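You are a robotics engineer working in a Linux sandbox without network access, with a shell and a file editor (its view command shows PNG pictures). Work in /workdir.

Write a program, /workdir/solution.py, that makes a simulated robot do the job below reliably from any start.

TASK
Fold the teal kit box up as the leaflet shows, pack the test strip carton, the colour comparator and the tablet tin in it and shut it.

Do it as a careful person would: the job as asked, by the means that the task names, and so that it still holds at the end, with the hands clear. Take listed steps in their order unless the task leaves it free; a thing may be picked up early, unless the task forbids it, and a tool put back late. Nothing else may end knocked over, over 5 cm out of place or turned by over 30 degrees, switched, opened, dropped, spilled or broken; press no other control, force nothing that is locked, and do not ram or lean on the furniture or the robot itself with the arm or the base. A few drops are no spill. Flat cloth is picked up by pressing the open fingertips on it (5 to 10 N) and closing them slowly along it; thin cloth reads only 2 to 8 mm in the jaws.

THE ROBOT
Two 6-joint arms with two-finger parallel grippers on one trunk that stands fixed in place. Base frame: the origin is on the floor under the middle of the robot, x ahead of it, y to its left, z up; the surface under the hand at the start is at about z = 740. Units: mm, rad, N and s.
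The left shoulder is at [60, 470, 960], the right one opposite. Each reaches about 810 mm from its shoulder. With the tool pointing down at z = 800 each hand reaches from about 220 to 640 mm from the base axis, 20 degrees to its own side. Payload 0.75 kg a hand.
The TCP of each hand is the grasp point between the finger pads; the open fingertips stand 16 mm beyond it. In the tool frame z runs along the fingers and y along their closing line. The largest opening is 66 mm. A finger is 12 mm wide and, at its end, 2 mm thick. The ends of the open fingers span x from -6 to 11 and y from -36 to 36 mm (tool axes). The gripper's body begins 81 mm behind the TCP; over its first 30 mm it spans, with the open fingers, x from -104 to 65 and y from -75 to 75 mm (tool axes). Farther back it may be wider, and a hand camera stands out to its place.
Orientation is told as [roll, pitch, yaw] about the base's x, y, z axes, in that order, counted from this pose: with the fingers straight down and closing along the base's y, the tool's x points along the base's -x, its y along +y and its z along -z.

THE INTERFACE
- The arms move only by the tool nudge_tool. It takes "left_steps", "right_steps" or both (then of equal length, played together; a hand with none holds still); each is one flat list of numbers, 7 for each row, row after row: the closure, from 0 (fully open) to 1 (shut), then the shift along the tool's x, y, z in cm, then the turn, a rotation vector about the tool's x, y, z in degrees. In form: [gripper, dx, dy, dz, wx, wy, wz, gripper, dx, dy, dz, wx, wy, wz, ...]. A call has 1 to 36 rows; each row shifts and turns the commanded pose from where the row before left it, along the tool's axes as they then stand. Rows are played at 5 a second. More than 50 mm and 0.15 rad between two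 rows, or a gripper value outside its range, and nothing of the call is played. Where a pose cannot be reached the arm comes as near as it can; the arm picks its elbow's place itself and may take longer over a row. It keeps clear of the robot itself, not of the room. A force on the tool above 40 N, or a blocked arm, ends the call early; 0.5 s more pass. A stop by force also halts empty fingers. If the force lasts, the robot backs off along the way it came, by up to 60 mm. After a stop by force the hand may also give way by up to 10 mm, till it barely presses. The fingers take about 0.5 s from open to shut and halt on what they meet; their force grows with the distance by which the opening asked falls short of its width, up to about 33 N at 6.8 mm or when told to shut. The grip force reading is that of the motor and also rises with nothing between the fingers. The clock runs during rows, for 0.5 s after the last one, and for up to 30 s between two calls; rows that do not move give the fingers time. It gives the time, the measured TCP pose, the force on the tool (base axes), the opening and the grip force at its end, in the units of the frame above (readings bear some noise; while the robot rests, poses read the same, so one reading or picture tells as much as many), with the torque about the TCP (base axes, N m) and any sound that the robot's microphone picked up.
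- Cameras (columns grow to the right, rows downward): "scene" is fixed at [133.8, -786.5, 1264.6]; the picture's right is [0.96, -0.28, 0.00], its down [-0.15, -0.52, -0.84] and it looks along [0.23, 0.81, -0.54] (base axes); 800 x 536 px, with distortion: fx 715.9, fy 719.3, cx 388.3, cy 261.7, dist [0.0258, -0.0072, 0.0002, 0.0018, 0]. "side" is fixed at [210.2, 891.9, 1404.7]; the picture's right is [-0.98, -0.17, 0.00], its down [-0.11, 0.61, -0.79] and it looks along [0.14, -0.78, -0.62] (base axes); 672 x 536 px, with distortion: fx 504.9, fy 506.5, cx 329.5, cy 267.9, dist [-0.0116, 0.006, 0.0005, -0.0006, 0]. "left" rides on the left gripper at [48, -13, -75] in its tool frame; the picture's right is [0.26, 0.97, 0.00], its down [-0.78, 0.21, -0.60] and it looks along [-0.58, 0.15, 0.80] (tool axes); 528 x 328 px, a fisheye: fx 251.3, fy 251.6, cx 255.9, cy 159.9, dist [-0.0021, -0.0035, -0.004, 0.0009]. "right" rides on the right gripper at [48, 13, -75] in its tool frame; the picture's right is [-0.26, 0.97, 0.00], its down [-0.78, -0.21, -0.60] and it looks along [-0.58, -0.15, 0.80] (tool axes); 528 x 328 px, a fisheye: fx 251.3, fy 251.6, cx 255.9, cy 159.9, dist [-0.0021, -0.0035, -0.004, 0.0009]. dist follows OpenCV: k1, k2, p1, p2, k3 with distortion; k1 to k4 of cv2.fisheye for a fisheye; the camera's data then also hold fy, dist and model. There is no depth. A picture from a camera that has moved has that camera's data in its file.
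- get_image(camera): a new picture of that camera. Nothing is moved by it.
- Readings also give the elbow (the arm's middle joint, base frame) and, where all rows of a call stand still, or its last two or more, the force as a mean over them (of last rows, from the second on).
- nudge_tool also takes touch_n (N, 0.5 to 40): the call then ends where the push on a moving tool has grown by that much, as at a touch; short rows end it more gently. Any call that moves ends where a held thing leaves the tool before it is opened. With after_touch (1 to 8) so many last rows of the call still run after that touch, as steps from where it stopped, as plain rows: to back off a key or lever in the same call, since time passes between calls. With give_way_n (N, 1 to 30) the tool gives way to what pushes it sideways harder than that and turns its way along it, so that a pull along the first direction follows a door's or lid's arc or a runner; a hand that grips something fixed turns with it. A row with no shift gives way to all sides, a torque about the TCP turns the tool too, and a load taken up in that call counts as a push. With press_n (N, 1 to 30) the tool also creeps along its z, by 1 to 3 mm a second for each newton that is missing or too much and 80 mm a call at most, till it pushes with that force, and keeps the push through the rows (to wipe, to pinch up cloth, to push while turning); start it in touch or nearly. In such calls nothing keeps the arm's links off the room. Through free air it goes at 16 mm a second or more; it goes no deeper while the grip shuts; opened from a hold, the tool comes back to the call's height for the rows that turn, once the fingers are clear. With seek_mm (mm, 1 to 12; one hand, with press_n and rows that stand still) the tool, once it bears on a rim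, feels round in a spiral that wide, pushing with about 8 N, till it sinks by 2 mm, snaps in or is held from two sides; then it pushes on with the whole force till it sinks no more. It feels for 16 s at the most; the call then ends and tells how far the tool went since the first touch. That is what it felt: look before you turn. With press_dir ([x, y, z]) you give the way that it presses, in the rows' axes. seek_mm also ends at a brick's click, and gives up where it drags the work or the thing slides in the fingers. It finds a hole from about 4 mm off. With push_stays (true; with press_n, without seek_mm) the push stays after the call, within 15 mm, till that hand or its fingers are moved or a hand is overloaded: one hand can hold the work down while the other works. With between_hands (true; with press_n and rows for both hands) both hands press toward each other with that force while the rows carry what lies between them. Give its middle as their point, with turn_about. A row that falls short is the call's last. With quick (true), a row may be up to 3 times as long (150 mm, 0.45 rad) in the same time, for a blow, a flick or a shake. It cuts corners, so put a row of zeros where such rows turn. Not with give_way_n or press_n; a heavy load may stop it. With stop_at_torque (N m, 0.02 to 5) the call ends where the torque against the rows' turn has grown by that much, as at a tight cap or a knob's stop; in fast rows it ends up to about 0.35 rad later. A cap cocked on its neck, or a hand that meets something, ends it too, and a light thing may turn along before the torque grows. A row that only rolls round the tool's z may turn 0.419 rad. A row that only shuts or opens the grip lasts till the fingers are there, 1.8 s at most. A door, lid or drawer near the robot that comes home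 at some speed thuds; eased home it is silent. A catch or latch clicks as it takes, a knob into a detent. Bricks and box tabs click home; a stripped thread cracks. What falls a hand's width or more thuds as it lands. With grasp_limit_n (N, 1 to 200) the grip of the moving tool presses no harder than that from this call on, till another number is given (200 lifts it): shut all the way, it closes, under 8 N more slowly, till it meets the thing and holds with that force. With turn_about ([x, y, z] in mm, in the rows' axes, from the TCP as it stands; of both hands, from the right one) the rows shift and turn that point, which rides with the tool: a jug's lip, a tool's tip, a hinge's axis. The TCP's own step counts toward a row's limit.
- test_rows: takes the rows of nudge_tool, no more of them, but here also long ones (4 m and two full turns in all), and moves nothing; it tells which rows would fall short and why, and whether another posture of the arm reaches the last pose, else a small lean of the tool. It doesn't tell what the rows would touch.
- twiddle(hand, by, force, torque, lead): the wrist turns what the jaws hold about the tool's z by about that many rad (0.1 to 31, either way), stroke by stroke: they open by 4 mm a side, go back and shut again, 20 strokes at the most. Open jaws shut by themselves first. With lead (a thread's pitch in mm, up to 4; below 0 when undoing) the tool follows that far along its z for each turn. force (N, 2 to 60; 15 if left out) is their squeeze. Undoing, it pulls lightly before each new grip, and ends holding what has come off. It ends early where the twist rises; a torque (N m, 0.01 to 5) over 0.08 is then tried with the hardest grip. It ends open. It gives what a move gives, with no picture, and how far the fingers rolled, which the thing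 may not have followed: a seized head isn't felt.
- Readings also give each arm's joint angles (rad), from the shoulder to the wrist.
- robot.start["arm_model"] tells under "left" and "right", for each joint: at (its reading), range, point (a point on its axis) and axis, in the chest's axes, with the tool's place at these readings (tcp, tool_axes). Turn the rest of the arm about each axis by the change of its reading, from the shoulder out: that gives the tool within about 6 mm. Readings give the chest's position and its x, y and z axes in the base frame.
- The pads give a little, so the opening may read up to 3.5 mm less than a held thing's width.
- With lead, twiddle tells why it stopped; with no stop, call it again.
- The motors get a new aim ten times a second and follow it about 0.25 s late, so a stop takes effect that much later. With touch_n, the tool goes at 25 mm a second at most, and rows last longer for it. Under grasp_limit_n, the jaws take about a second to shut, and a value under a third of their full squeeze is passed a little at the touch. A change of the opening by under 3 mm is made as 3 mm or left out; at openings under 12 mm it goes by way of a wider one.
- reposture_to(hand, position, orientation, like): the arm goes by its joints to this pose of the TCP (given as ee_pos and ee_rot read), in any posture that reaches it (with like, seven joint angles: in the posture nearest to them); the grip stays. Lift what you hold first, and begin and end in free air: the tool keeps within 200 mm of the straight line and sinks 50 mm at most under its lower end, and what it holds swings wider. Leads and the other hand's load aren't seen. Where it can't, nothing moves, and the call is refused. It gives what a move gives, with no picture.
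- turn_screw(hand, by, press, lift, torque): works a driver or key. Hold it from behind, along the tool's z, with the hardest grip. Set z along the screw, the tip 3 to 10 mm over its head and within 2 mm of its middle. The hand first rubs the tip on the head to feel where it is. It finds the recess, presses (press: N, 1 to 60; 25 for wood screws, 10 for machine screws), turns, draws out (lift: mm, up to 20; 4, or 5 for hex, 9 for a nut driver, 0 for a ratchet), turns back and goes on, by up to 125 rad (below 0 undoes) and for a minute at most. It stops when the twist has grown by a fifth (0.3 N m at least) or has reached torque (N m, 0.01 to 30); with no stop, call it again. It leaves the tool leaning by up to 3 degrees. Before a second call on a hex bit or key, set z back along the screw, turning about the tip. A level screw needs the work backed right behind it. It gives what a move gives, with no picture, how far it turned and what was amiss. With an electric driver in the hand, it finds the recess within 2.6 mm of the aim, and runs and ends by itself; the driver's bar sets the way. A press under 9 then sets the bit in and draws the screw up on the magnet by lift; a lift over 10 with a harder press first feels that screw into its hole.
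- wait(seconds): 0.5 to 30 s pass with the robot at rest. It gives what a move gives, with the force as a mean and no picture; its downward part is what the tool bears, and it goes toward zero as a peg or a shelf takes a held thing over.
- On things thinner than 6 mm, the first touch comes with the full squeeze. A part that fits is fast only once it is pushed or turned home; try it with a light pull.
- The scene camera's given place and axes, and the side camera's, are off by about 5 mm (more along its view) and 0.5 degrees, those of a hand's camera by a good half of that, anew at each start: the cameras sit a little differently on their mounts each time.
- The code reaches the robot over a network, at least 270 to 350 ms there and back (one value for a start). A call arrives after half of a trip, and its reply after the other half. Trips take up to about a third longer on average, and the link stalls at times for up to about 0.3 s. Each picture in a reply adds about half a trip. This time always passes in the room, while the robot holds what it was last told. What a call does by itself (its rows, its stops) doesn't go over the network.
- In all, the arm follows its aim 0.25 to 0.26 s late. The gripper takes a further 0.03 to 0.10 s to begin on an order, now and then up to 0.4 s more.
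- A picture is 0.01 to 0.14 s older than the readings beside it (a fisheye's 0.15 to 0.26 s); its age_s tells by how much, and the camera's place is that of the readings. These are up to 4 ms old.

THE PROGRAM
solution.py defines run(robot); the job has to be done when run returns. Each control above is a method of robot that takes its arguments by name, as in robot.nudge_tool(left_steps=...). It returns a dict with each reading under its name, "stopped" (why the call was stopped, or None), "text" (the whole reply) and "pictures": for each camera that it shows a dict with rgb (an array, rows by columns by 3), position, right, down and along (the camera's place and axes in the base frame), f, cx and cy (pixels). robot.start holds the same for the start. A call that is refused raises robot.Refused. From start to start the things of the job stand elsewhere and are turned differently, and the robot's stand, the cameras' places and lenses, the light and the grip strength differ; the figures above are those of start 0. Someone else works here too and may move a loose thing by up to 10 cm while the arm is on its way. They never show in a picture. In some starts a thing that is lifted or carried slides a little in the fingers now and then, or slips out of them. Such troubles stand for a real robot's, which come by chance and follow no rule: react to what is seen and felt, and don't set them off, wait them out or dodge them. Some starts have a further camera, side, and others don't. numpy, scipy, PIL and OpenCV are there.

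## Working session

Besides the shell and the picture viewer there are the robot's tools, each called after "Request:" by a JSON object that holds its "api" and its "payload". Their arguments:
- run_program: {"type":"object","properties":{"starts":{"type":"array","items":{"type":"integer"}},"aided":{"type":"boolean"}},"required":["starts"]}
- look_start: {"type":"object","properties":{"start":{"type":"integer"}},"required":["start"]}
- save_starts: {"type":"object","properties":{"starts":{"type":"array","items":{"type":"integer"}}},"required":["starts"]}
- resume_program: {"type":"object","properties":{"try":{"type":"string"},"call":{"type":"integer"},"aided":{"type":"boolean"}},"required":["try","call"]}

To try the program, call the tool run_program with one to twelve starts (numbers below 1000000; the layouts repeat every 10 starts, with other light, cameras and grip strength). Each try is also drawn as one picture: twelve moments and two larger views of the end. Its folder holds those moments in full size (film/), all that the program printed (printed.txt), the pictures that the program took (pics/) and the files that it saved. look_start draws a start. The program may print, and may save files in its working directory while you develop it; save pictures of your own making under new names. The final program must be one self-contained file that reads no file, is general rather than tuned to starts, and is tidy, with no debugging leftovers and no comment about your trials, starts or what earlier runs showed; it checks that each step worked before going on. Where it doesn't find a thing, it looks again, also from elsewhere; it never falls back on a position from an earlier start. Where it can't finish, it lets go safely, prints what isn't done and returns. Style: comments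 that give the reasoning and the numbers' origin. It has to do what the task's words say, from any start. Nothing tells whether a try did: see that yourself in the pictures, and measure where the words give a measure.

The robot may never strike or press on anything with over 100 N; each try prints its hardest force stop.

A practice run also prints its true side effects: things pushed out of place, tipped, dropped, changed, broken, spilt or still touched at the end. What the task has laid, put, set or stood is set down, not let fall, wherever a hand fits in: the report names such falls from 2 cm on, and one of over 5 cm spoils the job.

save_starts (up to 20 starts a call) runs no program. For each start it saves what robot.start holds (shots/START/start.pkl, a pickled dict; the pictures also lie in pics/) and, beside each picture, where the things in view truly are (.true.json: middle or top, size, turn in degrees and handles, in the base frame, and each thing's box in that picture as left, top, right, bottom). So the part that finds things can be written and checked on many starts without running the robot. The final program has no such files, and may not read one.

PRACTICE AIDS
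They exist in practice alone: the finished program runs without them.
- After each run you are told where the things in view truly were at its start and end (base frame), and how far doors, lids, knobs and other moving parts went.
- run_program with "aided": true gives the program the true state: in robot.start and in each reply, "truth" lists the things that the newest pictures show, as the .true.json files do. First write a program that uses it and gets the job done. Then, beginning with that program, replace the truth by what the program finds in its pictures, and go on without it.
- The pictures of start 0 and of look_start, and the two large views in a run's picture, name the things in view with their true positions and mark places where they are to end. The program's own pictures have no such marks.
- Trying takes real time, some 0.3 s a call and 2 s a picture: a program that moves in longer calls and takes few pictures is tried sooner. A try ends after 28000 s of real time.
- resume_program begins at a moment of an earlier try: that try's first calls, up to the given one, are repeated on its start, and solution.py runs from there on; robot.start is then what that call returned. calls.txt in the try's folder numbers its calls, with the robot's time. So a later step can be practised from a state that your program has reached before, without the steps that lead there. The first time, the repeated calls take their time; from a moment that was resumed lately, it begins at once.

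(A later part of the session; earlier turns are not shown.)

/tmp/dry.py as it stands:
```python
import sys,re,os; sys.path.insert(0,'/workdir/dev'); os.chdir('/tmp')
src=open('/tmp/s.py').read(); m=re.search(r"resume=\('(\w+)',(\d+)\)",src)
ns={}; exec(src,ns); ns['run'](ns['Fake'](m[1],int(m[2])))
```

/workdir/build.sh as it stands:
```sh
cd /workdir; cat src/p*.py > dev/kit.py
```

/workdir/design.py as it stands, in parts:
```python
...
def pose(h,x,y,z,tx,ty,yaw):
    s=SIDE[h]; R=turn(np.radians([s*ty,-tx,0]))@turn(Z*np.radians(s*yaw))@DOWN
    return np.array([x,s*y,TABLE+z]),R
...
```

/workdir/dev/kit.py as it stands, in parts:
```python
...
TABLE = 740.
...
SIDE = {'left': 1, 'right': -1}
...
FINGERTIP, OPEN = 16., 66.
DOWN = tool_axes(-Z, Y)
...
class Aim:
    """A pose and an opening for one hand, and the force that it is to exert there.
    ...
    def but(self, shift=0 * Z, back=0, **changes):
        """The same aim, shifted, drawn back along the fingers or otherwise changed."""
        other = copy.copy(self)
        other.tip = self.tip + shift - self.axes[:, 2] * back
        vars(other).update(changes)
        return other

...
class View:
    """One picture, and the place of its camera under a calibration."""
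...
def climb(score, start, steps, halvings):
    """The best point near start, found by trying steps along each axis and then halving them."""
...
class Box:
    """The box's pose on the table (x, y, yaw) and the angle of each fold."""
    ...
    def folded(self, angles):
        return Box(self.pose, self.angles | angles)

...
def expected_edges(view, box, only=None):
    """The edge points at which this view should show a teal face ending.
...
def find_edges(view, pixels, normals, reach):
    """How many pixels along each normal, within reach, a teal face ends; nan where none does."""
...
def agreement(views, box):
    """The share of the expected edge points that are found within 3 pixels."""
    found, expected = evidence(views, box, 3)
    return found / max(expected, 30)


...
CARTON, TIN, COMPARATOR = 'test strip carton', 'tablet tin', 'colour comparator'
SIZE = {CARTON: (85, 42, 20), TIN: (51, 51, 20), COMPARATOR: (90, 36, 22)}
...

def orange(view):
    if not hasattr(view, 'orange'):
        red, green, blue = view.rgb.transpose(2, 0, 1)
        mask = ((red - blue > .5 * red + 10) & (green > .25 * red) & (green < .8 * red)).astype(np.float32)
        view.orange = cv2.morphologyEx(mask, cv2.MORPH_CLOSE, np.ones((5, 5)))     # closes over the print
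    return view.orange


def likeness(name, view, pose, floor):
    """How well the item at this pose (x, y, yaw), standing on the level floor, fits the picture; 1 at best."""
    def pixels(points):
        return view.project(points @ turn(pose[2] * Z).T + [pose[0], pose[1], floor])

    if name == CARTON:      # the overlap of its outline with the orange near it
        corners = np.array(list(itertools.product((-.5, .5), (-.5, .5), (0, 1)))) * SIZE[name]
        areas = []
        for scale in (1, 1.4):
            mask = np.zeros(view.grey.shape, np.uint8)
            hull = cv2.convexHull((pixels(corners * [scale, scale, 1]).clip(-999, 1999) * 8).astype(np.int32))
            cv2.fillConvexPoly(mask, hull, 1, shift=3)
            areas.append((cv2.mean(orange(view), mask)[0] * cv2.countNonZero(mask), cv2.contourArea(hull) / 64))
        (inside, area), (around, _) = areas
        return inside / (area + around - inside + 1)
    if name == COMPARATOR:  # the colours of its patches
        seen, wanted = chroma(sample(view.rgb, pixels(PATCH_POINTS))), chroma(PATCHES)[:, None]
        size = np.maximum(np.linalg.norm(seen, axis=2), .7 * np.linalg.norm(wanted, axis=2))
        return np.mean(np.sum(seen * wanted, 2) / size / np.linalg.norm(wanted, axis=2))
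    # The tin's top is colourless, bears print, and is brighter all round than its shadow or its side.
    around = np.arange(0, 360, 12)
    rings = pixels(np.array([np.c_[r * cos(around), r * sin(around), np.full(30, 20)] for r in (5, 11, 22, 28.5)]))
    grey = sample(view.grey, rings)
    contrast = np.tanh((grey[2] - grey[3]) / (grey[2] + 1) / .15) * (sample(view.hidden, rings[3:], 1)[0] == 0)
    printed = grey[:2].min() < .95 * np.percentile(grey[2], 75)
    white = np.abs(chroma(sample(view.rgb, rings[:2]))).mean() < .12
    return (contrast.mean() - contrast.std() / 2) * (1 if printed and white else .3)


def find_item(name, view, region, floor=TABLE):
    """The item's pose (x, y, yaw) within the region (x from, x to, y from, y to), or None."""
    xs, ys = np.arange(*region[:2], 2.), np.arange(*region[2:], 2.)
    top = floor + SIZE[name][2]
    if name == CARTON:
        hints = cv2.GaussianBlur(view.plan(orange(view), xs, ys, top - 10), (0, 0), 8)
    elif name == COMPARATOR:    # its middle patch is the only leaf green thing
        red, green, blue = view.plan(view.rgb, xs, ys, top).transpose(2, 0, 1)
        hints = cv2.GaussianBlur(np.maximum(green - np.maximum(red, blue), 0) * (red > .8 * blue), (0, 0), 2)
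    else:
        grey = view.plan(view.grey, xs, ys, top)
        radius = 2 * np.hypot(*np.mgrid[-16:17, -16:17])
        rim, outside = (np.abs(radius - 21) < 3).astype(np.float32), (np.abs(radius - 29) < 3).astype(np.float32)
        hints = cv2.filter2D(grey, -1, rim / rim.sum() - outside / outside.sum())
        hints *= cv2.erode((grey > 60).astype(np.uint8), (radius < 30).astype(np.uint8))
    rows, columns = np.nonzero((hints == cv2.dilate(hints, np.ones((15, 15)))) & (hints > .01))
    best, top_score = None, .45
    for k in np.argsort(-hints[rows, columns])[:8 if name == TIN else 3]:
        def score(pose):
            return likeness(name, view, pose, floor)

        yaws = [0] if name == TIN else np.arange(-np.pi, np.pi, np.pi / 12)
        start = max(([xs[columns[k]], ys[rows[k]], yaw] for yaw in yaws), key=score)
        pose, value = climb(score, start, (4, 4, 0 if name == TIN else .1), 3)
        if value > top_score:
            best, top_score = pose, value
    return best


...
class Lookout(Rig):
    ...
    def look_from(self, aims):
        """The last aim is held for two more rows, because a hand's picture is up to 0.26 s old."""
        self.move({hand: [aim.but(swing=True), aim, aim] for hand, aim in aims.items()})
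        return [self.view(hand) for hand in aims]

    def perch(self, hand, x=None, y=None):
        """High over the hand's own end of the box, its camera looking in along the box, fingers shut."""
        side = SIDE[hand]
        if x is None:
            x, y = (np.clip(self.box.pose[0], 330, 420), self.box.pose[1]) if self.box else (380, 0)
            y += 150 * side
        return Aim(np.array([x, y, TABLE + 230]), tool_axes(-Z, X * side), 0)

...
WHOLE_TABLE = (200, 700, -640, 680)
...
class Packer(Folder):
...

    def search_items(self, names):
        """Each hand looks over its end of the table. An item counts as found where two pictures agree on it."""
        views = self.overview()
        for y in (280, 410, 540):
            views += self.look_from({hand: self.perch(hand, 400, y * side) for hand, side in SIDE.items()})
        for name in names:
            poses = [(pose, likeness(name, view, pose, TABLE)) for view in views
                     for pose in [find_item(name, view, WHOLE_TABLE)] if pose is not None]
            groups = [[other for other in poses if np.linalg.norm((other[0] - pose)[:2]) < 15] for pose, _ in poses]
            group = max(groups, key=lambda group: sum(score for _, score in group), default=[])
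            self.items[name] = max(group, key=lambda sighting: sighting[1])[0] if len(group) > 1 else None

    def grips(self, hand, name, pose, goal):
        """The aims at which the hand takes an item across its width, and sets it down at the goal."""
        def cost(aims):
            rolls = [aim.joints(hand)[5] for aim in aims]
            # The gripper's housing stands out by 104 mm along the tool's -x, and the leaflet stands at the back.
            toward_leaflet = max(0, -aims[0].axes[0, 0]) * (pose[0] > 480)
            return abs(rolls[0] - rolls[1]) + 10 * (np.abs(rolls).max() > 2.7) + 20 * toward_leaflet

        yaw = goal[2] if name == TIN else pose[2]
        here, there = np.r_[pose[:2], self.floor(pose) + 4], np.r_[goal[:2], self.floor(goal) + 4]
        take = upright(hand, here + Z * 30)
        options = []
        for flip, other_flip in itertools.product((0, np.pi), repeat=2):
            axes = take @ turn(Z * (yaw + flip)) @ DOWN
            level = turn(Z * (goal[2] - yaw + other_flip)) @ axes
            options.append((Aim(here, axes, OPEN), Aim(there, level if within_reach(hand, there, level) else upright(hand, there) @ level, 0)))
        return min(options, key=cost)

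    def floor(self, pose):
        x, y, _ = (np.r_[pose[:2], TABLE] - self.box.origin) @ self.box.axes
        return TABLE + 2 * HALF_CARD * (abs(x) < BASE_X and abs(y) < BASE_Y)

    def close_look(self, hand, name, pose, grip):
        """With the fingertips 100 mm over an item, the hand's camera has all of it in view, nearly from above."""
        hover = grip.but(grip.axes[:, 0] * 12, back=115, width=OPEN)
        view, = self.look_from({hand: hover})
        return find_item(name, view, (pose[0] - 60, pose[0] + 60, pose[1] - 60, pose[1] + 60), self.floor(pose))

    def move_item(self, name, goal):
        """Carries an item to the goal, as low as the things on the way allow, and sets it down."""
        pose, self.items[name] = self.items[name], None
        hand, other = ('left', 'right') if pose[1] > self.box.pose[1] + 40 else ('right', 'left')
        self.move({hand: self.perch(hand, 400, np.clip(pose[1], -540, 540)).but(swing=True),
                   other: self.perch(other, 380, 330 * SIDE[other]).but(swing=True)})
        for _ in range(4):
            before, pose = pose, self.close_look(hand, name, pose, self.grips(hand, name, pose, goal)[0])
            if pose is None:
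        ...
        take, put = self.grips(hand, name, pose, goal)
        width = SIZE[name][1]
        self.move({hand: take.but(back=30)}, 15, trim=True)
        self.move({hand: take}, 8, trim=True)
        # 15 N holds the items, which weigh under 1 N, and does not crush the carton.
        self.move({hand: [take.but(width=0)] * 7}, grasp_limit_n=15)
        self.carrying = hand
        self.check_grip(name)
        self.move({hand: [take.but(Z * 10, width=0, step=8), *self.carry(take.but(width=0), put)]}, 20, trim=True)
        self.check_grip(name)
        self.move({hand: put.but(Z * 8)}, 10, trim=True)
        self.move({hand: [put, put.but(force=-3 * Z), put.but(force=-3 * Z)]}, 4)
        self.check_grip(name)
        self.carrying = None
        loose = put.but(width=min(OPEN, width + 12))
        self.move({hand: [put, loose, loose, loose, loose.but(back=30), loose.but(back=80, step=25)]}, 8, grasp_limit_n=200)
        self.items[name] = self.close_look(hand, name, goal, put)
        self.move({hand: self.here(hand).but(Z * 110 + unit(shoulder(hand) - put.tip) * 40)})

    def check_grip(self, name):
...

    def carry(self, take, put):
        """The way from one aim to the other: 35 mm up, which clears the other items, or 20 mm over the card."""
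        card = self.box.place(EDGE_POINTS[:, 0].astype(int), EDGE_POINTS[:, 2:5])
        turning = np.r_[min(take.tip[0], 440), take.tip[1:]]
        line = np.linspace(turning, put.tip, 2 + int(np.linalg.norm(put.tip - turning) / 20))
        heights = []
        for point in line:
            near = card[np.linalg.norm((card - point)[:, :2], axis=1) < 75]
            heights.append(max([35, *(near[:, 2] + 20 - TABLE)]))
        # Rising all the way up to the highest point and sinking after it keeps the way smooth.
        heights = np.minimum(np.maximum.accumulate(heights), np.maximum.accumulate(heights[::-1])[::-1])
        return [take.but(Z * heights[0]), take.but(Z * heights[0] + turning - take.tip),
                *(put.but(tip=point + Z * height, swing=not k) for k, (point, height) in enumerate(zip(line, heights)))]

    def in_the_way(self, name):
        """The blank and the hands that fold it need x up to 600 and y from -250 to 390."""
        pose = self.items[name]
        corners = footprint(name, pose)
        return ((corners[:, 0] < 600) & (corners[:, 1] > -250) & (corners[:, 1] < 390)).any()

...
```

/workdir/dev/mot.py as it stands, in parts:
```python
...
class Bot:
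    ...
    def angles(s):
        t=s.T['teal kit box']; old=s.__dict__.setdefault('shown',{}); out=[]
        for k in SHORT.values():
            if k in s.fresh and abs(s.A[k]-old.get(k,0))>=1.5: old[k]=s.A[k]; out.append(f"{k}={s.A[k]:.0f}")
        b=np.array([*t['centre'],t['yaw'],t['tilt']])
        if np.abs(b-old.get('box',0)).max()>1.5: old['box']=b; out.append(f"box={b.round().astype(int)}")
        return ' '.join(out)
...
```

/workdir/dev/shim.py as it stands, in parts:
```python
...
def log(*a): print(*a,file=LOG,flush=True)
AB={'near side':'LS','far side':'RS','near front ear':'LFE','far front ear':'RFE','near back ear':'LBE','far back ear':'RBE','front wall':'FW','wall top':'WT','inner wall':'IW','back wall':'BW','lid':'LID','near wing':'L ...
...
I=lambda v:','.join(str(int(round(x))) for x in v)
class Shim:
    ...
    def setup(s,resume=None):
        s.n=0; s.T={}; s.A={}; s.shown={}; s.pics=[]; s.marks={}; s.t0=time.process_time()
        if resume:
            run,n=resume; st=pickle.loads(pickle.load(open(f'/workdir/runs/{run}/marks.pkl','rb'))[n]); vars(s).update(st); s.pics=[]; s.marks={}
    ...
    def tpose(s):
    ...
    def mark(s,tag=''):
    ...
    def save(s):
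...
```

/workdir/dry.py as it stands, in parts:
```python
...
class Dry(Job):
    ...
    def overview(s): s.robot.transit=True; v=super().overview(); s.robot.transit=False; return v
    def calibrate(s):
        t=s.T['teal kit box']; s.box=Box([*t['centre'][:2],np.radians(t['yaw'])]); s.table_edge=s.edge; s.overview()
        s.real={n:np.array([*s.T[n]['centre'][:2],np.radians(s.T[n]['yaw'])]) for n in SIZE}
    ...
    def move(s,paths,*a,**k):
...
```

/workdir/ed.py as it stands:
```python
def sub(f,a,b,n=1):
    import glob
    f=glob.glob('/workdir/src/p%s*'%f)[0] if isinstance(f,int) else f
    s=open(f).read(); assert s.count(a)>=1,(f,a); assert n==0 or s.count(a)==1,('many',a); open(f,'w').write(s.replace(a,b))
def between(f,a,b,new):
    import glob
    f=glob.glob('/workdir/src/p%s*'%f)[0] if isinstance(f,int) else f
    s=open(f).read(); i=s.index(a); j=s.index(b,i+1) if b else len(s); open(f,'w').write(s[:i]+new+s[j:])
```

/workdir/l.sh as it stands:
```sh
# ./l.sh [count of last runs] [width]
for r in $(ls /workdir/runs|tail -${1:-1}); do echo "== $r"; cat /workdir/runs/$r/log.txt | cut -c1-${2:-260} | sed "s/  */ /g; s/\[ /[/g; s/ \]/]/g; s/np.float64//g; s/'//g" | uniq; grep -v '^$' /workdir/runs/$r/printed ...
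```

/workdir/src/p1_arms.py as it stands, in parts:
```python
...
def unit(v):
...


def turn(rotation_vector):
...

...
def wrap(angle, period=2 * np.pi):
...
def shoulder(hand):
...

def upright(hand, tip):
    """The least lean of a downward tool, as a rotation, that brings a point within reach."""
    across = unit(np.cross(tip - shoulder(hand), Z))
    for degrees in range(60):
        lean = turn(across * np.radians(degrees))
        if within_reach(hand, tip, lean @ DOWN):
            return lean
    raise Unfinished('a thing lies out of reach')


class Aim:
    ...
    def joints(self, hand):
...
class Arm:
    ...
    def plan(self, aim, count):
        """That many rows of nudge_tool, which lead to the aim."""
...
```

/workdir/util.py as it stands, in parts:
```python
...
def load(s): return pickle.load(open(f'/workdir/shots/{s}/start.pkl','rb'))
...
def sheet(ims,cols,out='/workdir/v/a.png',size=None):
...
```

View /workdir/v/a.png

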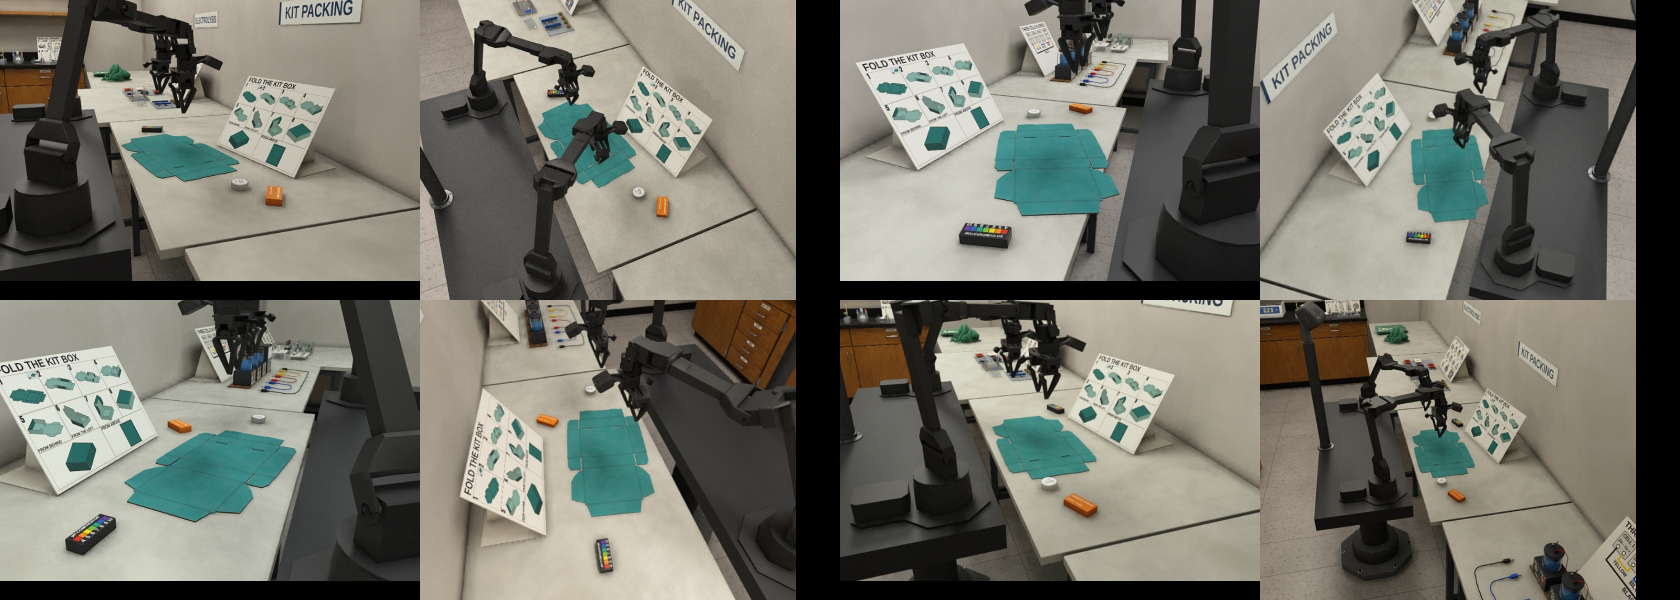

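```bash
cd /workdir; python3 - <<'E'
from ed import *
between(6,"    def grips(","    def floor(",'''    def grips(self, hand, name, pose, goal):
        """The aims at which the hand takes an item across its width, and sets it down at the goal."""
        here, there = np.r_[pose[:2], self.floor(pose) + 4], np.r_[goal[:2], self.floor(goal) + 4]
        # The gripper's housing stands out by 104 mm along the tool's -x, and the leaflet stands at the back.
        to_leaflet = unit([700, 50, here[2]] - here) * (here[0] > 480)
        yaw, options = goal[2] if name == TIN else pose[2], []
        # A grip that is a little askew, which the item follows, keeps the last joint off its stop.
        for askew, flip, other_flip in itertools.product((0, -.2, .2), (0, np.pi), (0, np.pi)):
            axes = upright(hand, here + Z * 30) @ turn(Z * (yaw + flip + askew)) @ DOWN
            level = turn(Z * (goal[2] - yaw - askew + other_flip)) @ axes
            aims = Aim(here, axes, OPEN), Aim(there, upright(hand, there, level) @ level, 0)
            rolls = np.array([aim.joints(hand)[5] for aim in aims])
            cost = np.ptp(rolls) + 100 * (np.abs(rolls).max() > 2.96) + 30 * abs(askew) + 40 * max(0, -axes[:, 0] @ to_leaflet)
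            options.append((cost, aims))
        return min(options, key=lambda option: option[0])[1]

''')
sub(1,"def upright(hand, tip):","def upright(hand, tip, axes=DOWN):")
sub(1,"lean @ DOWN):","lean @ axes):")
E
sh build.sh; python3 dry.py 7 8 3 5 | grep -v "release\|prise"
cat > dev/devjob.py <<'E'
from shim import *
class Dev(Shim,Job):
    cheat=False; gauge=np.zeros(3); stop_after=None; tries=0
    def calibrate(s):
        v=super().calibrate()
        if s.tpose() is not None: s.gauge=s.box.pose-s.tpose()
        log('cal box',I(s.box.pose*[1,1,57.3]),'gauge',s.gauge*[1,1,57.3],'edge',s.table_edge,'agree',round(min(agreement([w],s.box) for w in v),2)); return v
    def survey(s,expected=(),**k):
        old=s.box
        try: super().survey(expected,**k)
        except Unfinished:
            log('SURVEY LOST')
            if not s.cheat: raise
            s.box=Box(old.pose+99,old.angles)
        if s.tpose() is None: log(s.n,'survey',I(s.box.pose*[1,1,57.3]),{AB[k]:round(s.box.angles[k]) for k in dict(expected)}); return
        e=(s.box.pose-s.tpose()-s.gauge)*[1,1,57.3]; bad={k:a-s.A[k] for k,a in s.box.angles.items() if k in s.A and abs(a-s.A[k])>8}
        log(s.n,'survey',I(s.box.pose*[1,1,57.3]),'err',I(e),' '.join(f'{AB[k]}={s.box.angles[k]:.0f}/{s.A.get(k,-99):.0f}' for k in s.box.angles if k in dict(expected) or k in bad))
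        if s.cheat:
            if np.abs(e).max()>5: s.box=Box(s.tpose()+s.gauge,s.box.angles); log('  CHEAT pose')
            if bad: s.box=s.box.folded({k:s.A[k] for k in bad}); log('  CHEAT',[AB[k] for k in bad])
    def let_go(s):
        log(s.n,'LET GO',repr(sys.exc_info()[1])[:110]); super().let_go()
    def ierr(s,n,p):
        if p is None: return None
        if n not in s.T: return I(p*[1,1,57.3])
        return I(np.r_[p[:2]-s.T[n]['centre'][:2],wrap(np.degrees(p[2])-s.T[n]['yaw'],180)*(n!=TIN)])
    def search_items(s,names):
        super().search_items(names); log(s.n,'search',[(n[-6:],s.ierr(n,s.items[n])) for n in names])
    def close_look(s,hand,name,pose,grip):
        p=super().close_look(hand,name,pose,grip); log(s.n,'close',name[-6:],s.ierr(name,p)); return p
    def step(s,what,*a,**k):
        n=s.n; super().step(what,*a,**k)
        if s.n>n and s.tries>1: log('  RETRIED',what,s.tries)
STAGES='calibrate clear_table fold_sides fold_ears fold_front fold_lid pack_items shut'.split()
def go(robot,first='calibrate',last='shut',resume=None,**kw):
    s=Dev(robot).setup(resume); vars(s).update(kw)
    try:
        for name in STAGES[STAGES.index(first):STAGES.index(last)+1]:
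            getattr(s,name)(); s.mark(name)
    except (Setback,Unfinished,robot.Refused) as e: log('FAILED',repr(e)); s.let_go()
    finally: s.save()
    return s
E
cat > solution.py <<'E'
import sys; sys.path.insert(0,'/workdir/dev')
from devjob import *
def run(robot): go(robot,cheat=True,verbose=0)
E
```

```text
move_item:1250 r easel=-17.60 [7]
move_item:1251 r easel=-30.79 [7]
move_item:1253 r easel=-7.07 [7]
move_item:1256 r easel=2.95 [7]
move_item:1256 l lim=-0.07 jump=6.24 [7, 8]
move_item:1250 l easel=-28.20 [8]
move_item:1251 l easel=-43.68 [8]
move_item:1253 l easel=-25.28 [8]
move_item:1256 l easel=-15.59 [8]
move_item:1256 l lim=-0.06 [5]
```

Request:
{"api": "run_program", "payload": {"starts": [2], "aided": true}}

```text
start 2: the program ran to its end; ended at 181 s after 126 calls; force stops 0; side effects: none; picture: runs/040_start2/film.png
truly, at the start (base frame, mm): teal kit box middle [346.0, -6.0, 741.0], turned 5.0 degrees; test strip carton middle [358.0, -247.0, 750.0], turned -178.0 degrees; teal kit box inside top [346.0, -4.0, 743.0], turned 5.0 degrees; colour comparator middle [433.0, 404.0, 751.0], turned 116.0 degrees; tablet tin middle [469.0, -274.0, 750.0], turned 74.0 degrees; teal kit box inner wall middle [360.0, -173.0, 741.0], turned to -0.0 degrees (shut 90.0, open 0.0); teal kit box wall top middle [358.0, -144.0, 741.0], turned to -0.0 degrees (shut 90.0, open 0.0); teal kit box front wall middle [355.0, -114.0, 741.0], turned to -0.0 degrees (shut 90.0, open 0.0); teal kit box back wall middle [337.0, 102.0, 741.0], turned to -0.0 degrees (shut 90.0, open 0.0); teal kit box lid middle [328.0, 204.0, 741.0], turned to 0.0 degrees (shut 90.0, open 0.0); teal kit box left front ear middle [227.0, -124.0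, 741.0], turned to -0.0 degrees (shut 90.0, open 0.0); teal kit box right front ear middle [483.0, -103.0, 741.0], turned to -0.0 degrees (shut 90.0, open 0.0); teal kit box left back ear middle [209.0, 90.0, 741.0], turned to 0.0 degrees (shut 90.0, open 0.0); teal kit box right back ear middle [465.0, 112.0, 741.0], turned to 0.0 degrees (shut 90.0, open 0.0); teal kit box left lid wing middle [211.0, 198.0, 741.0], turned to 0.0 degrees (shut 90.0, open 0.0); teal kit box right lid wing middle [445.0, 218.0, 741.0], turned to 0.0 degrees (shut 90.0, open 0.0)
truly, at the end (base frame, mm): teal kit box middle [346.0, -6.0, 741.0], turned 5.0 degrees; test strip carton middle [358.0, -247.0, 750.0], turned -178.0 degrees; teal kit box inside top [346.0, -4.0, 743.0], turned 5.0 degrees; colour comparator middle [433.0, 404.0, 751.0], turned 116.0 degrees; tablet tin middle [469.0, -274.0, 750.0], turned 74.0 degrees; teal kit box wall top middle [358.0, -144.0, 741.0], turned to -0.0 degrees (shut 90.0, open 0.0); teal kit box inner wall middle [360.0, -173.0, 741.0], turned to -0.0 degrees (shut 90.0, open 0.0); teal kit box back wall middle [337.0, 102.0, 741.0], turned to -0.0 degrees (shut 90.0, open 0.0); teal kit box front wall middle [355.0, -114.0, 741.0], turned to -0.0 degrees (shut 90.0, open 0.0); teal kit box lid middle [328.0, 204.0, 741.0], turned to 0.0 degrees (shut 90.0, open 0.0); teal kit box right back ear middle [465.0, 112.0, 741.0], turned to 0.0 degrees (shut 90.0, open 0.0); teal kit box right lid wing middle [445.0, 218.0, 741.0], turned to 0.0 degrees (shut 90.0, open 0.0); teal kit box left front ear middle [227.0, -124.0, 741.0], turned to -0.0 degrees (shut 90.0, open 0.0); teal kit box left lid wing middle [211.0, 198.0, 741.0], turned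 to 0.0 degrees (shut 90.0, open 0.0); teal kit box left back ear middle [209.0, 90.0, 741.0], turned to 0.0 degrees (shut 90.0, open 0.0); teal kit box right front ear middle [483.0, -103.0, 741.0], turned to -0.0 degrees (shut 90.0, open 0.0)
truly, parts that move: teal kit box inner wall turns from 90 (shut) to 0 (open) degrees: -0 at the start, -0 to -0 on the way, -0 at the end; teal kit box wall top turns from 90 (shut) to 0 (open) degrees: -0 at the start, -0 to -0 on the way, -0 at the end; teal kit box front wall turns from 90 (shut) to 0 (open) degrees: -0 at the start, -0 to -0 on the way, -0 at the end; teal kit box back wall turns from 90 (shut) to 0 (open) degrees: -0 at the start, -0 to -0 on the way, -0 at the end; teal kit box lid turns from 90 (shut) to 0 (open) degrees: 0 at the start, 0 to 0 on the way, 0 at the end; teal kit box left front ear turns from 90 (shut) to 0 (open) degrees: -0 at the start, -0 to -0 on the way, -0 at the end; teal kit box right front ear turns from 90 (shut) to 0 (open) degrees: -0 at the start, -0 to -0 on the way, -0 at the end; teal kit box left back ear turns from 90 (shut) to 0 (open) degrees: 0 at the start, 0 to 0 on the way, 0 at the end
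```

```bash
cd /workdir; ./l.sh
```

```text
== 040_start2
cal box 345,-6,5 gauge [-0.8 0.2 -0.4] edge 200.0 agree 0.75
28 MARK calibrate t=65
41 search [(carton, None), (et tin, -2,0,0), (arator, 0,1,0)]
54 search [(carton, None)]
58 survey 345,-6,5 err 0,0,0 
71 search [(carton, None)]
75 survey 345,-6,5 err 0,0,0 
88 search [(carton, None)]
92 survey 345,-6,5 err 0,0,0 
105 search [(carton, None)]
109 survey 345,-6,5 err 0,0,0 
122 search [(carton, None)]
126 survey 345,-6,5 err 0,0,0 
FAILED Unfinished(could not set aside the test strip carton)
126 LET GO Unfinished(could not set aside the test strip carton)
cpu 8 calls 126
```

```bash
cd /workdir; cat > off.py <<'E'
import sys,os,glob,pickle; sys.path.insert(0,'/workdir/dev'); sys.path.insert(0,'/workdir'); os.chdir('/tmp')
from shim import *
from util import sheet
os.chdir('/workdir')
def runs(n): return sorted(glob.glob(f'/workdir/runs/{n:03d}_*'))
def pics(run):
    d=pickle.load(open((runs(run)[0] if isinstance(run,int) else run)+'/pics.pkl','rb'))
    for p in d['pics']: p['view']=lambda p=p:View(p['camera'],p['picture'],d['mounts'],d['cal']); p['cal']=d['cal']
    return d['pics']
def bgr(v): return np.ascontiguousarray(v.picture['rgb'][:,:,::-1])
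def draw(v,box,k=1):
    im=cv2.resize(bgr(v),None,fx=k,fy=k,interpolation=cv2.INTER_CUBIC); _,_,px,nr=expected_edges(v,box); o=find_edges(v,px,nr,3)
    for p,f in zip(px,o): cv2.circle(im,tuple(int(x) for x in (p+.5)*k),1,(0,0,255) if np.isnan(f) else (0,255,255),-1)
    return im
E
python3 - <<'E'
from off import *
P=[p for p in pics(40) if 28<p['n']<=41]; ims=[]
for p in P:
    v=p['view'](); t=P[0]['T'][CARTON]; tp=np.array([*t['centre'][:2],np.radians(t['yaw'])]); f=find_item(CARTON,v,WHOLE_TABLE)
    print(p['n'],p['camera'],round(likeness(CARTON,v,tp,740),2),f, f is not None and round(likeness(CARTON,v,f,740),2))
    if p['camera']!='left': ims+=[bgr(v),cv2.cvtColor((orange(v)*255).astype(np.uint8),cv2.COLOR_GRAY2BGR)]
sheet(ims,4,size=(400,250))
E
```

```text
30 left 0.0 None False
31 right 0.01 None False
32 scene 0.86 [ 354.5 -252.    -3.1] 0.87
34 left 0.0 None False
35 right 0.07 None False
37 left 0.0 None False
38 right 0.11 None False
40 left 0.0 None False
41 right 0.0 None False
```

View /workdir/v/a.png

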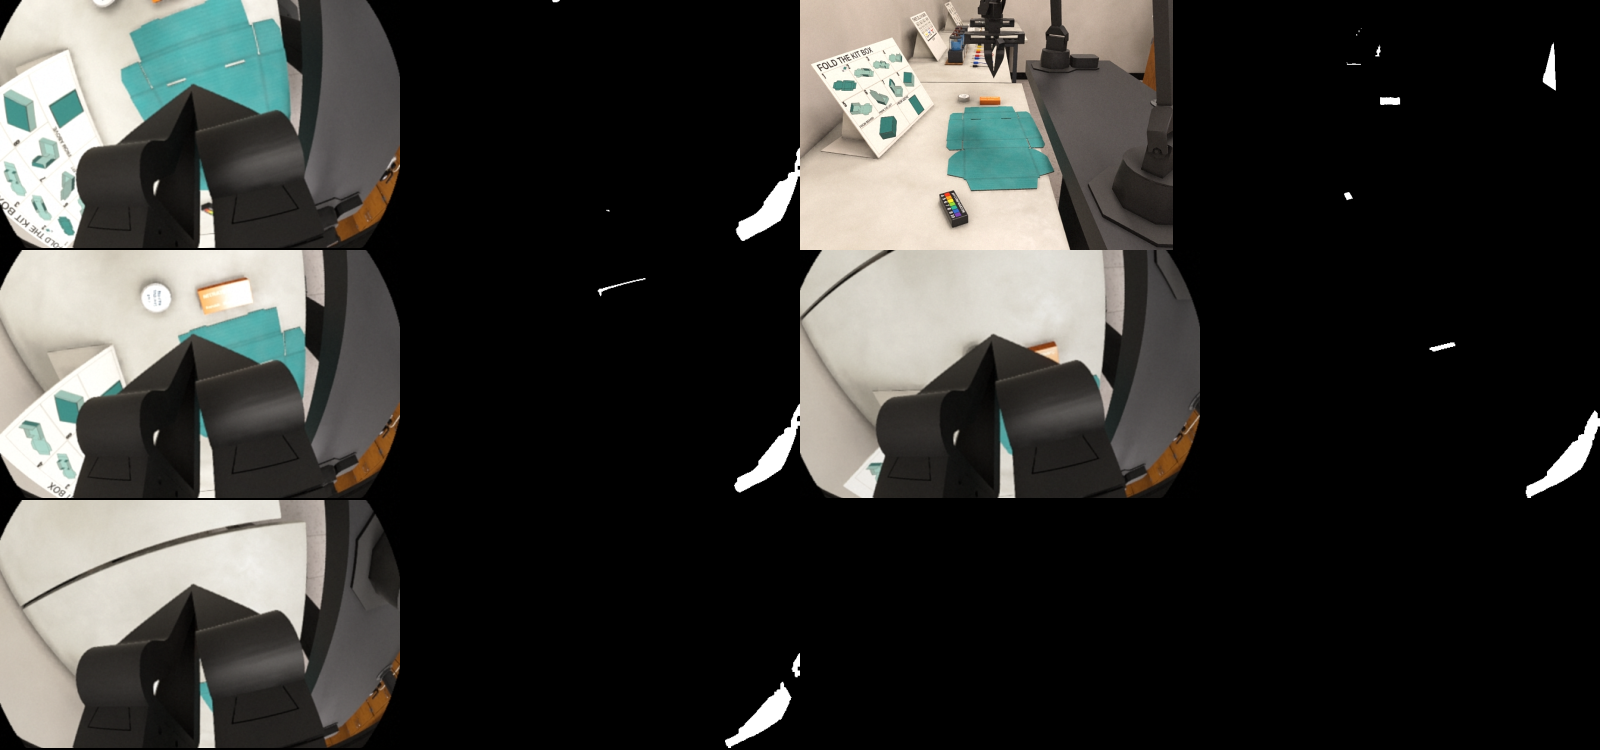

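```bash
cd /workdir; python3 - <<'E'
from ed import *
between(3,"def orange(view):","def likeness",'''def orange(view):
    """Where the picture is orange, and where a lamp's glare may have burnt the orange out."""
    if not hasattr(view, 'orange'):
        red, green, blue = view.rgb.transpose(2, 0, 1)
        mask = (red - blue > .4 * red + 10) & (green > .25 * red) & ((green < .8 * red) | (red > 245))
        mask = cv2.morphologyEx(mask.astype(np.float32), cv2.MORPH_CLOSE, np.ones((5, 5)))      # closes over the print
        view.orange = mask, ((red > 245) & (mask == 0)).astype(np.float32)
    return view.orange


''')
between(3,"        areas = []\n","    if name == COMPARATOR:  # the colours",'''        sums = []
        for scale in (1, 1.4):
            mask = np.zeros(view.grey.shape, np.uint8)
            hull = cv2.convexHull((pixels(corners * [scale, scale, 1]).clip(-999, 1999) * 8).astype(np.int32))
            cv2.fillConvexPoly(mask, hull, 1, shift=3)
            sums.append([cv2.mean(part, mask)[0] * cv2.countNonZero(mask) for part in orange(view)] + [cv2.contourArea(hull) / 64])
        (inside, glare, area), (around, _, _) = sums
        return (inside + min(.5 * glare, 3 * inside)) / (area + around - inside + 1)
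''')
between(3,"def find_item(",None,'''def likely_places(name, view, region, floor):
    """The few places within the region (x from, x to, y from, y to) where the item may be."""
    xs, ys = np.arange(*region[:2], 2.), np.arange(*region[2:], 2.)
    top = floor + SIZE[name][2]
    if name == CARTON:
        hints = cv2.GaussianBlur(view.plan(orange(view)[0], xs, ys, top - 10), (0, 0), 8)
    elif name == COMPARATOR:    # its middle patch is the only leaf green thing
        red, green, blue = view.plan(view.rgb, xs, ys, top).transpose(2, 0, 1)
        hints = cv2.GaussianBlur(np.maximum(green - np.maximum(red, blue), 0) * (red > .8 * blue), (0, 0), 2)
    else:
        grey = view.plan(view.grey, xs, ys, top)
        radius = 2 * np.hypot(*np.mgrid[-16:17, -16:17])
        rim, outside = (np.abs(radius - 21) < 3).astype(np.float32), (np.abs(radius - 29) < 3).astype(np.float32)
        hints = cv2.filter2D(grey, -1, rim / rim.sum() - outside / outside.sum())
        hints *= cv2.erode((grey > 60).astype(np.uint8), (radius < 24).astype(np.uint8))
    rows, columns = np.nonzero((hints == cv2.dilate(hints, np.ones((15, 15)))) & (hints > .01))
    return [(xs[columns[k]], ys[rows[k]]) for k in np.argsort(-hints[rows, columns])[:8 if name == TIN else 3]]


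def find_item(name, views, region, floor=TABLE):
    """The item's pose (x, y, yaw), or None. It has to fit more than one picture, or one very well."""
    def fit(views, pose):
        return sum(max(0, likeness(name, view, pose, floor) - .2) for view in views)

    yaws, steps = ([0], (4, 4, 0)) if name == TIN else (np.arange(-np.pi, np.pi, np.pi / 12), (4, 4, .1))
    best, top = None, .6
    for view in views:
        for place in likely_places(name, view, region, floor):
            start = max(([*place, yaw] for yaw in yaws), key=lambda pose: fit([view], pose))
            pose, value = climb(lambda pose: fit([view], pose), start, steps, 1)
            if value > .2:
                showing = [other for other in views if likeness(name, other, pose, floor) > .1]
                pose, value = climb(lambda pose: fit(showing, pose), pose, steps, 3)
                if value > top:
                    best, top = pose, value
    return best
''')
between(6,"    def search_items","    def grips",'''    def search_items(self, names):
        """Each hand looks over its end of the table, in bands that overlap by half."""
        views = self.overview()
        for x, y in ((450, 230), (350, 305), (450, 380), (350, 455), (450, 530)):
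            views += self.look_from({hand: self.perch(hand, x, y * side) for hand, side in SIDE.items()})
        for name in names:
            self.items[name] = find_item(name, views, WHOLE_TABLE)

''')
between(6,"    def close_look","    def move_item",'''    def close_look(self, hand, name, pose, grip):
        """Two pictures with the fingertips 100 mm over an item, so that glare spoils one of them at most."""
        hover = grip.but(grip.axes[:, 0] * 12, back=115, width=OPEN)
        aside = grip.axes[:, 1] * np.sign(grip.axes[:, 1] @ (shoulder(hand) - grip.tip)) * 70
        views = self.look_from({hand: hover.but(aside + Z * 25)}) + self.look_from({hand: hover})
        return find_item(name, views, (pose[0] - 60, pose[0] + 60, pose[1] - 60, pose[1] + 60), self.floor(pose))

''')
sub(6,"    def carry(self, take, put):","    def carry(self, hand, take, put):")
sub(6,"self.carry(take.but(width=0), put)","self.carry(hand, take.but(width=0), put)")
between(6,"        return [take.but(Z * heights[0])","    def in_the_way",'''        # The item is turned while the hand moves in from the leaflet, joint by joint, which cannot wind the wrist up.
        return [take.but(Z * heights[0]),
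                *(put.but(tip=point + Z * height, swing=not k) for k, (point, height) in enumerate(zip(line, heights)))]

''')
sub(6,"    def carry(self, hand, take, put):","    def carry(self, take, put):")
sub(6,"self.carry(hand, take.but(width=0), put)","self.carry(take.but(width=0), put)")
sub(6,"        self.move({hand: self.here(hand).but(Z * 110 + unit(shoulder(hand) - put.tip) * 40)})\n","        self.move({hand: self.here(hand).but(Z * 110 + unit(shoulder(hand) - put.tip) * 40)})\n")
E
sh build.sh; python3 dry.py 7 8 3 5 6 | grep -v "release\|prise"
cat > solution.py <<'E'
import sys; sys.path.insert(0,'/workdir/dev')
from devjob import *
def run(robot): go(robot,cheat=True,verbose=0)
E
```

```text
move_item:1258 r easel=-17.60 [7]
move_item:1259 r easel=-30.79 [7]
move_item:1261 r easel=-7.07 [7]
move_item:1264 r easel=2.95 [7]
close_look:1241 l lim=-0.00 [7]
move_item:1264 l lim=-0.07 jump=6.24 [7, 8]
move_item:1258 l easel=-28.20 [8]
move_item:1259 l easel=-43.68 [8]
move_item:1261 l easel=-25.28 [8]
move_item:1264 l easel=-15.59 [8]
close_look:1241 l lim=0.00 [8]
close_look:1241 l lim=0.02 [5]
move_item:1264 l lim=-0.06 [5]
move_item:1264 l lim=-0.08 jump=6.24 [6]
```

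Request:
{"api": "run_program", "payload": {"starts": [2], "aided": true}}

```text
start 2: the program ran to its end; ended at 1457 s after 507 calls; force stops 0; side effects: none; picture: runs/041_start2/film.png
truly, at the start (base frame, mm): teal kit box middle [346.0, -6.0, 741.0], turned 5.0 degrees; test strip carton middle [358.0, -247.0, 750.0], turned -178.0 degrees; teal kit box inside top [346.0, -4.0, 743.0], turned 5.0 degrees; colour comparator middle [433.0, 404.0, 751.0], turned 116.0 degrees; tablet tin middle [469.0, -274.0, 750.0], turned 74.0 degrees; teal kit box inner wall middle [360.0, -173.0, 741.0], turned to -0.0 degrees (shut 90.0, open 0.0); teal kit box wall top middle [358.0, -144.0, 741.0], turned to -0.0 degrees (shut 90.0, open 0.0); teal kit box front wall middle [355.0, -114.0, 741.0], turned to -0.0 degrees (shut 90.0, open 0.0); teal kit box back wall middle [337.0, 102.0, 741.0], turned to -0.0 degrees (shut 90.0, open 0.0); teal kit box lid middle [328.0, 204.0, 741.0], turned to 0.0 degrees (shut 90.0, open 0.0); teal kit box left front ear middle [227.0, -124.0, 741.0], turned to -0.0 degrees (shut 90.0, open 0.0); teal kit box right front ear middle [483.0, -103.0, 741.0], turned to -0.0 degrees (shut 90.0, open 0.0); teal kit box left back ear middle [209.0, 90.0, 741.0], turned to 0.0 degrees (shut 90.0, open 0.0); teal kit box right back ear middle [465.0, 112.0, 741.0], turned to 0.0 degrees (shut 90.0, open 0.0); teal kit box left lid wing middle [211.0, 198.0, 741.0], turned to 0.0 degrees (shut 90.0, open 0.0); teal kit box right lid wing middle [445.0, 218.0, 741.0], turned to 0.0 degrees (shut 90.0, open 0.0)
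truly, at the end (base frame, mm): teal kit box middle [367.0, -3.0, 741.0], turned -6.0 degrees; test strip carton middle [402.0, -34.0, 753.0], turned 174.0 degrees; teal kit box inside top [367.0, -1.0, 743.0], turned -6.0 degrees; colour comparator middle [406.0, 26.0, 754.0], turned 174.0 degrees; tablet tin middle [313.0, 2.0, 753.0], turned 74.0 degrees; teal kit box wall top middle [359.0, -81.0, 794.0], turned to 91.5 degrees (shut 90.0, open 0.0); teal kit box front wall middle [358.0, -84.0, 768.0], turned to 89.5 degrees (shut 90.0, open 0.0); teal kit box back wall middle [376.0, 80.0, 768.0], turned to 87.6 degrees (shut 90.0, open 0.0); teal kit box lid flap middle [360.0, -73.0, 771.0], turned to 85.6 degrees (shut 90.0, open 0.0); teal kit box inner wall middle [359.0, -78.0, 768.0], turned to 89.0 degrees (shut 90.0, open 0.0); teal kit box right front ear middle [431.0, -89.0, 768.0], turned to 89.6 degrees (shut 90.0, open 0.0); teal kit box left back ear middle [304.0, 83.0, 768.0], turned to 89.5 degrees (shut 90.0, open 0.0); teal kit box lid middle [368.0, 4.0, 794.0], turned to 92.9 degrees (shut 90.0, open 0.0); teal kit box right back ear middle [448.0, 67.0, 768.0], turned to 89.5 degrees (shut 90.0, open 0.0); teal kit box left front ear middle [287.0, -73.0, 768.0], turned to 89.6 degrees (shut 90.0, open 0.0); teal kit box left lid wing middle [271.0, 12.0, 773.0], turned to 88.0 degrees (shut 90.0, open 0.0)
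truly, parts that move: teal kit box inner wall turns from 90 (shut) to 0 (open) degrees: -0 at the start, -0 to 109.1 on the way, 89 at the end; teal kit box wall top turns from 90 (shut) to 0 (open) degrees: -0 at the start, -0 to 106.9 on the way, 91.5 at the end; teal kit box front wall turns from 90 (shut) to 0 (open) degrees: -0 at the start, -0.1 to 90.2 on the way, 89.5 at the end; teal kit box back wall turns from 90 (shut) to 0 (open) degrees: -0 at the start, -0 to 90.5 on the way, 87.6 at the end; teal kit box lid turns from 90 (shut) to 0 (open) degrees: 0 at the start, -9.1 to 92.9 on the way, 92.9 at the end; teal kit box left front ear turns from 90 (shut) to 0 (open) degrees: -0 at the start, -1.4 to 149.4 on the way, 89.6 at the end; teal kit box right front ear turns from 90 (shut) to 0 (open) degrees: -0 at the start, -0.6 to 151.3 on the way, 89.6 at the end; teal kit box left back ear turns from 90 (shut) to 0 (open) degrees: 0 at the start, -1.3 to 148.9 on the way, 89.5 at the end
```

```bash
cd /workdir; ./l.sh
```

```text
== 041_start2
cal box 345,-6,5 gauge [-0.8 0.2 -0.4] edge 200.0 agree 0.75
28 MARK calibrate t=65
47 search [(carton, -2,1,1), (et tin, -2,-1,0), (arator, 0,0,0)]
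52 close carton -2,1,1
63 close carton -2,1,-1
68 survey 345,-6,5 err 0,0,0 
73 close et tin -2,0,0
84 close et tin 0,1,0
89 survey 345,-6,5 err 0,0,0 
94 close arator 0,0,0
105 close arator -1,0,0
110 survey 345,-6,5 err 0,0,0 
110 MARK clear_table t=216
117 survey 417,-5,-3 err 0,-1,0 
124 survey 417,-3,-7 err 0,0,1 
 RETRIED bring the box within reach 2
139 survey 417,-5,-6 err 0,0,0 LS=19/18
152 survey 417,-4,-6 err 0,0,0 LS=80/80
159 survey 367,-1,-5 err -1,0,0 
172 survey 365,-6,-6 err 0,0,0 RS=13/13
183 survey 364,-9,-7 err -1,1,0 RS=79/79
183 MARK fold_sides t=478
197 survey 366,-9,-7 err 0,0,0 RFE=89/90
212 survey 367,-11,-7 err 0,0,1 LFE=88/89
226 survey 368,-9,-7 err 0,0,1 RBE=89/90
241 survey 367,-9,-6 err 0,0,0 LBE=87/88
241 MARK fold_ears t=712
254 survey 368,-8,-6 err 0,0,0 FW=2/-0 WT=5/8 IW=9/9
268 survey 370,-9,-6 err 0,0,0 FW=28/27 WT=53/62 IW=17/8
 CHEAT [WT, IW]
276 STOP stopped in row 26 (right hand): the held thing left the tool; the commanded pose is now the measured
289 NOTE heard click, click
295 survey 370,-6,-6 err 0,2,0 LS=80/89 RS=79/89 FW=86/90 WT=69/80 IW=120/99
 CHEAT [LS, RS, WT, IW]
295 MARK fold_front t=896
310 survey 371,-2,-6 err 1,1,0 BW=39/38 LID=-1/-0
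322 survey 373,-1,-6 err 0,0,1 BW=39/39 LW=82/82 FL=0/-10
 CHEAT [FL]
335 survey 373,1,-6 err 0,0,0 BW=37/38 RW=82/83
347 survey 373,2,-6 err 0,0,0 BW=36/36 LID=-1/0 FL=65/65
347 MARK fold_lid t=1097
352 close carton -2,1,0
353 NOTE right hand out of reach, approached as far as the arm can row 24 (row 24: joint 6 at its end (1 is at the shoulder); short by 3.0 mm and 0.105 rad)
353 LET GO Setback(a pose was out of reach)
359 survey 373,2,-6 err 0,0,0 
378 search [(carton, -2,0,-1)]
383 close carton -2,1,0
384 NOTE right hand out of reach, approached as far as the arm can row 22 (row 22: joint 6 at its end (1 is at the shoulder); short by 2.0 mm and 0.052 rad)
384 LET GO Setback(a pose was out of reach)
390 survey 373,2,-6 err 0,0,0 
409 search [(carton, -2,0,-1)]
414 close carton -2,0,-1
425 close carton -2,1,1
430 survey 373,-2,-7 err 0,1,0 
 RETRIED pack the test strip carton 3
435 close arator -1,0,0
447 close arator 0,0,0
452 survey 374,-2,-7 err 0,1,0 
457 close et tin 0,0,0
468 close et tin -3,2,0
473 survey 373,-2,-7 err 0,1,0 
473 MARK pack_items t=1354
481 survey 369,1,-6 err 1,1,1 
507 survey 367,-2,-7 err 1,1,0 WT=80/92 IW=99/89 BW=88/88 LID=90/93 FL=132/86
 CHEAT [WT, IW, FL]
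507 MARK shut t=1455
cpu 19 calls 507
```

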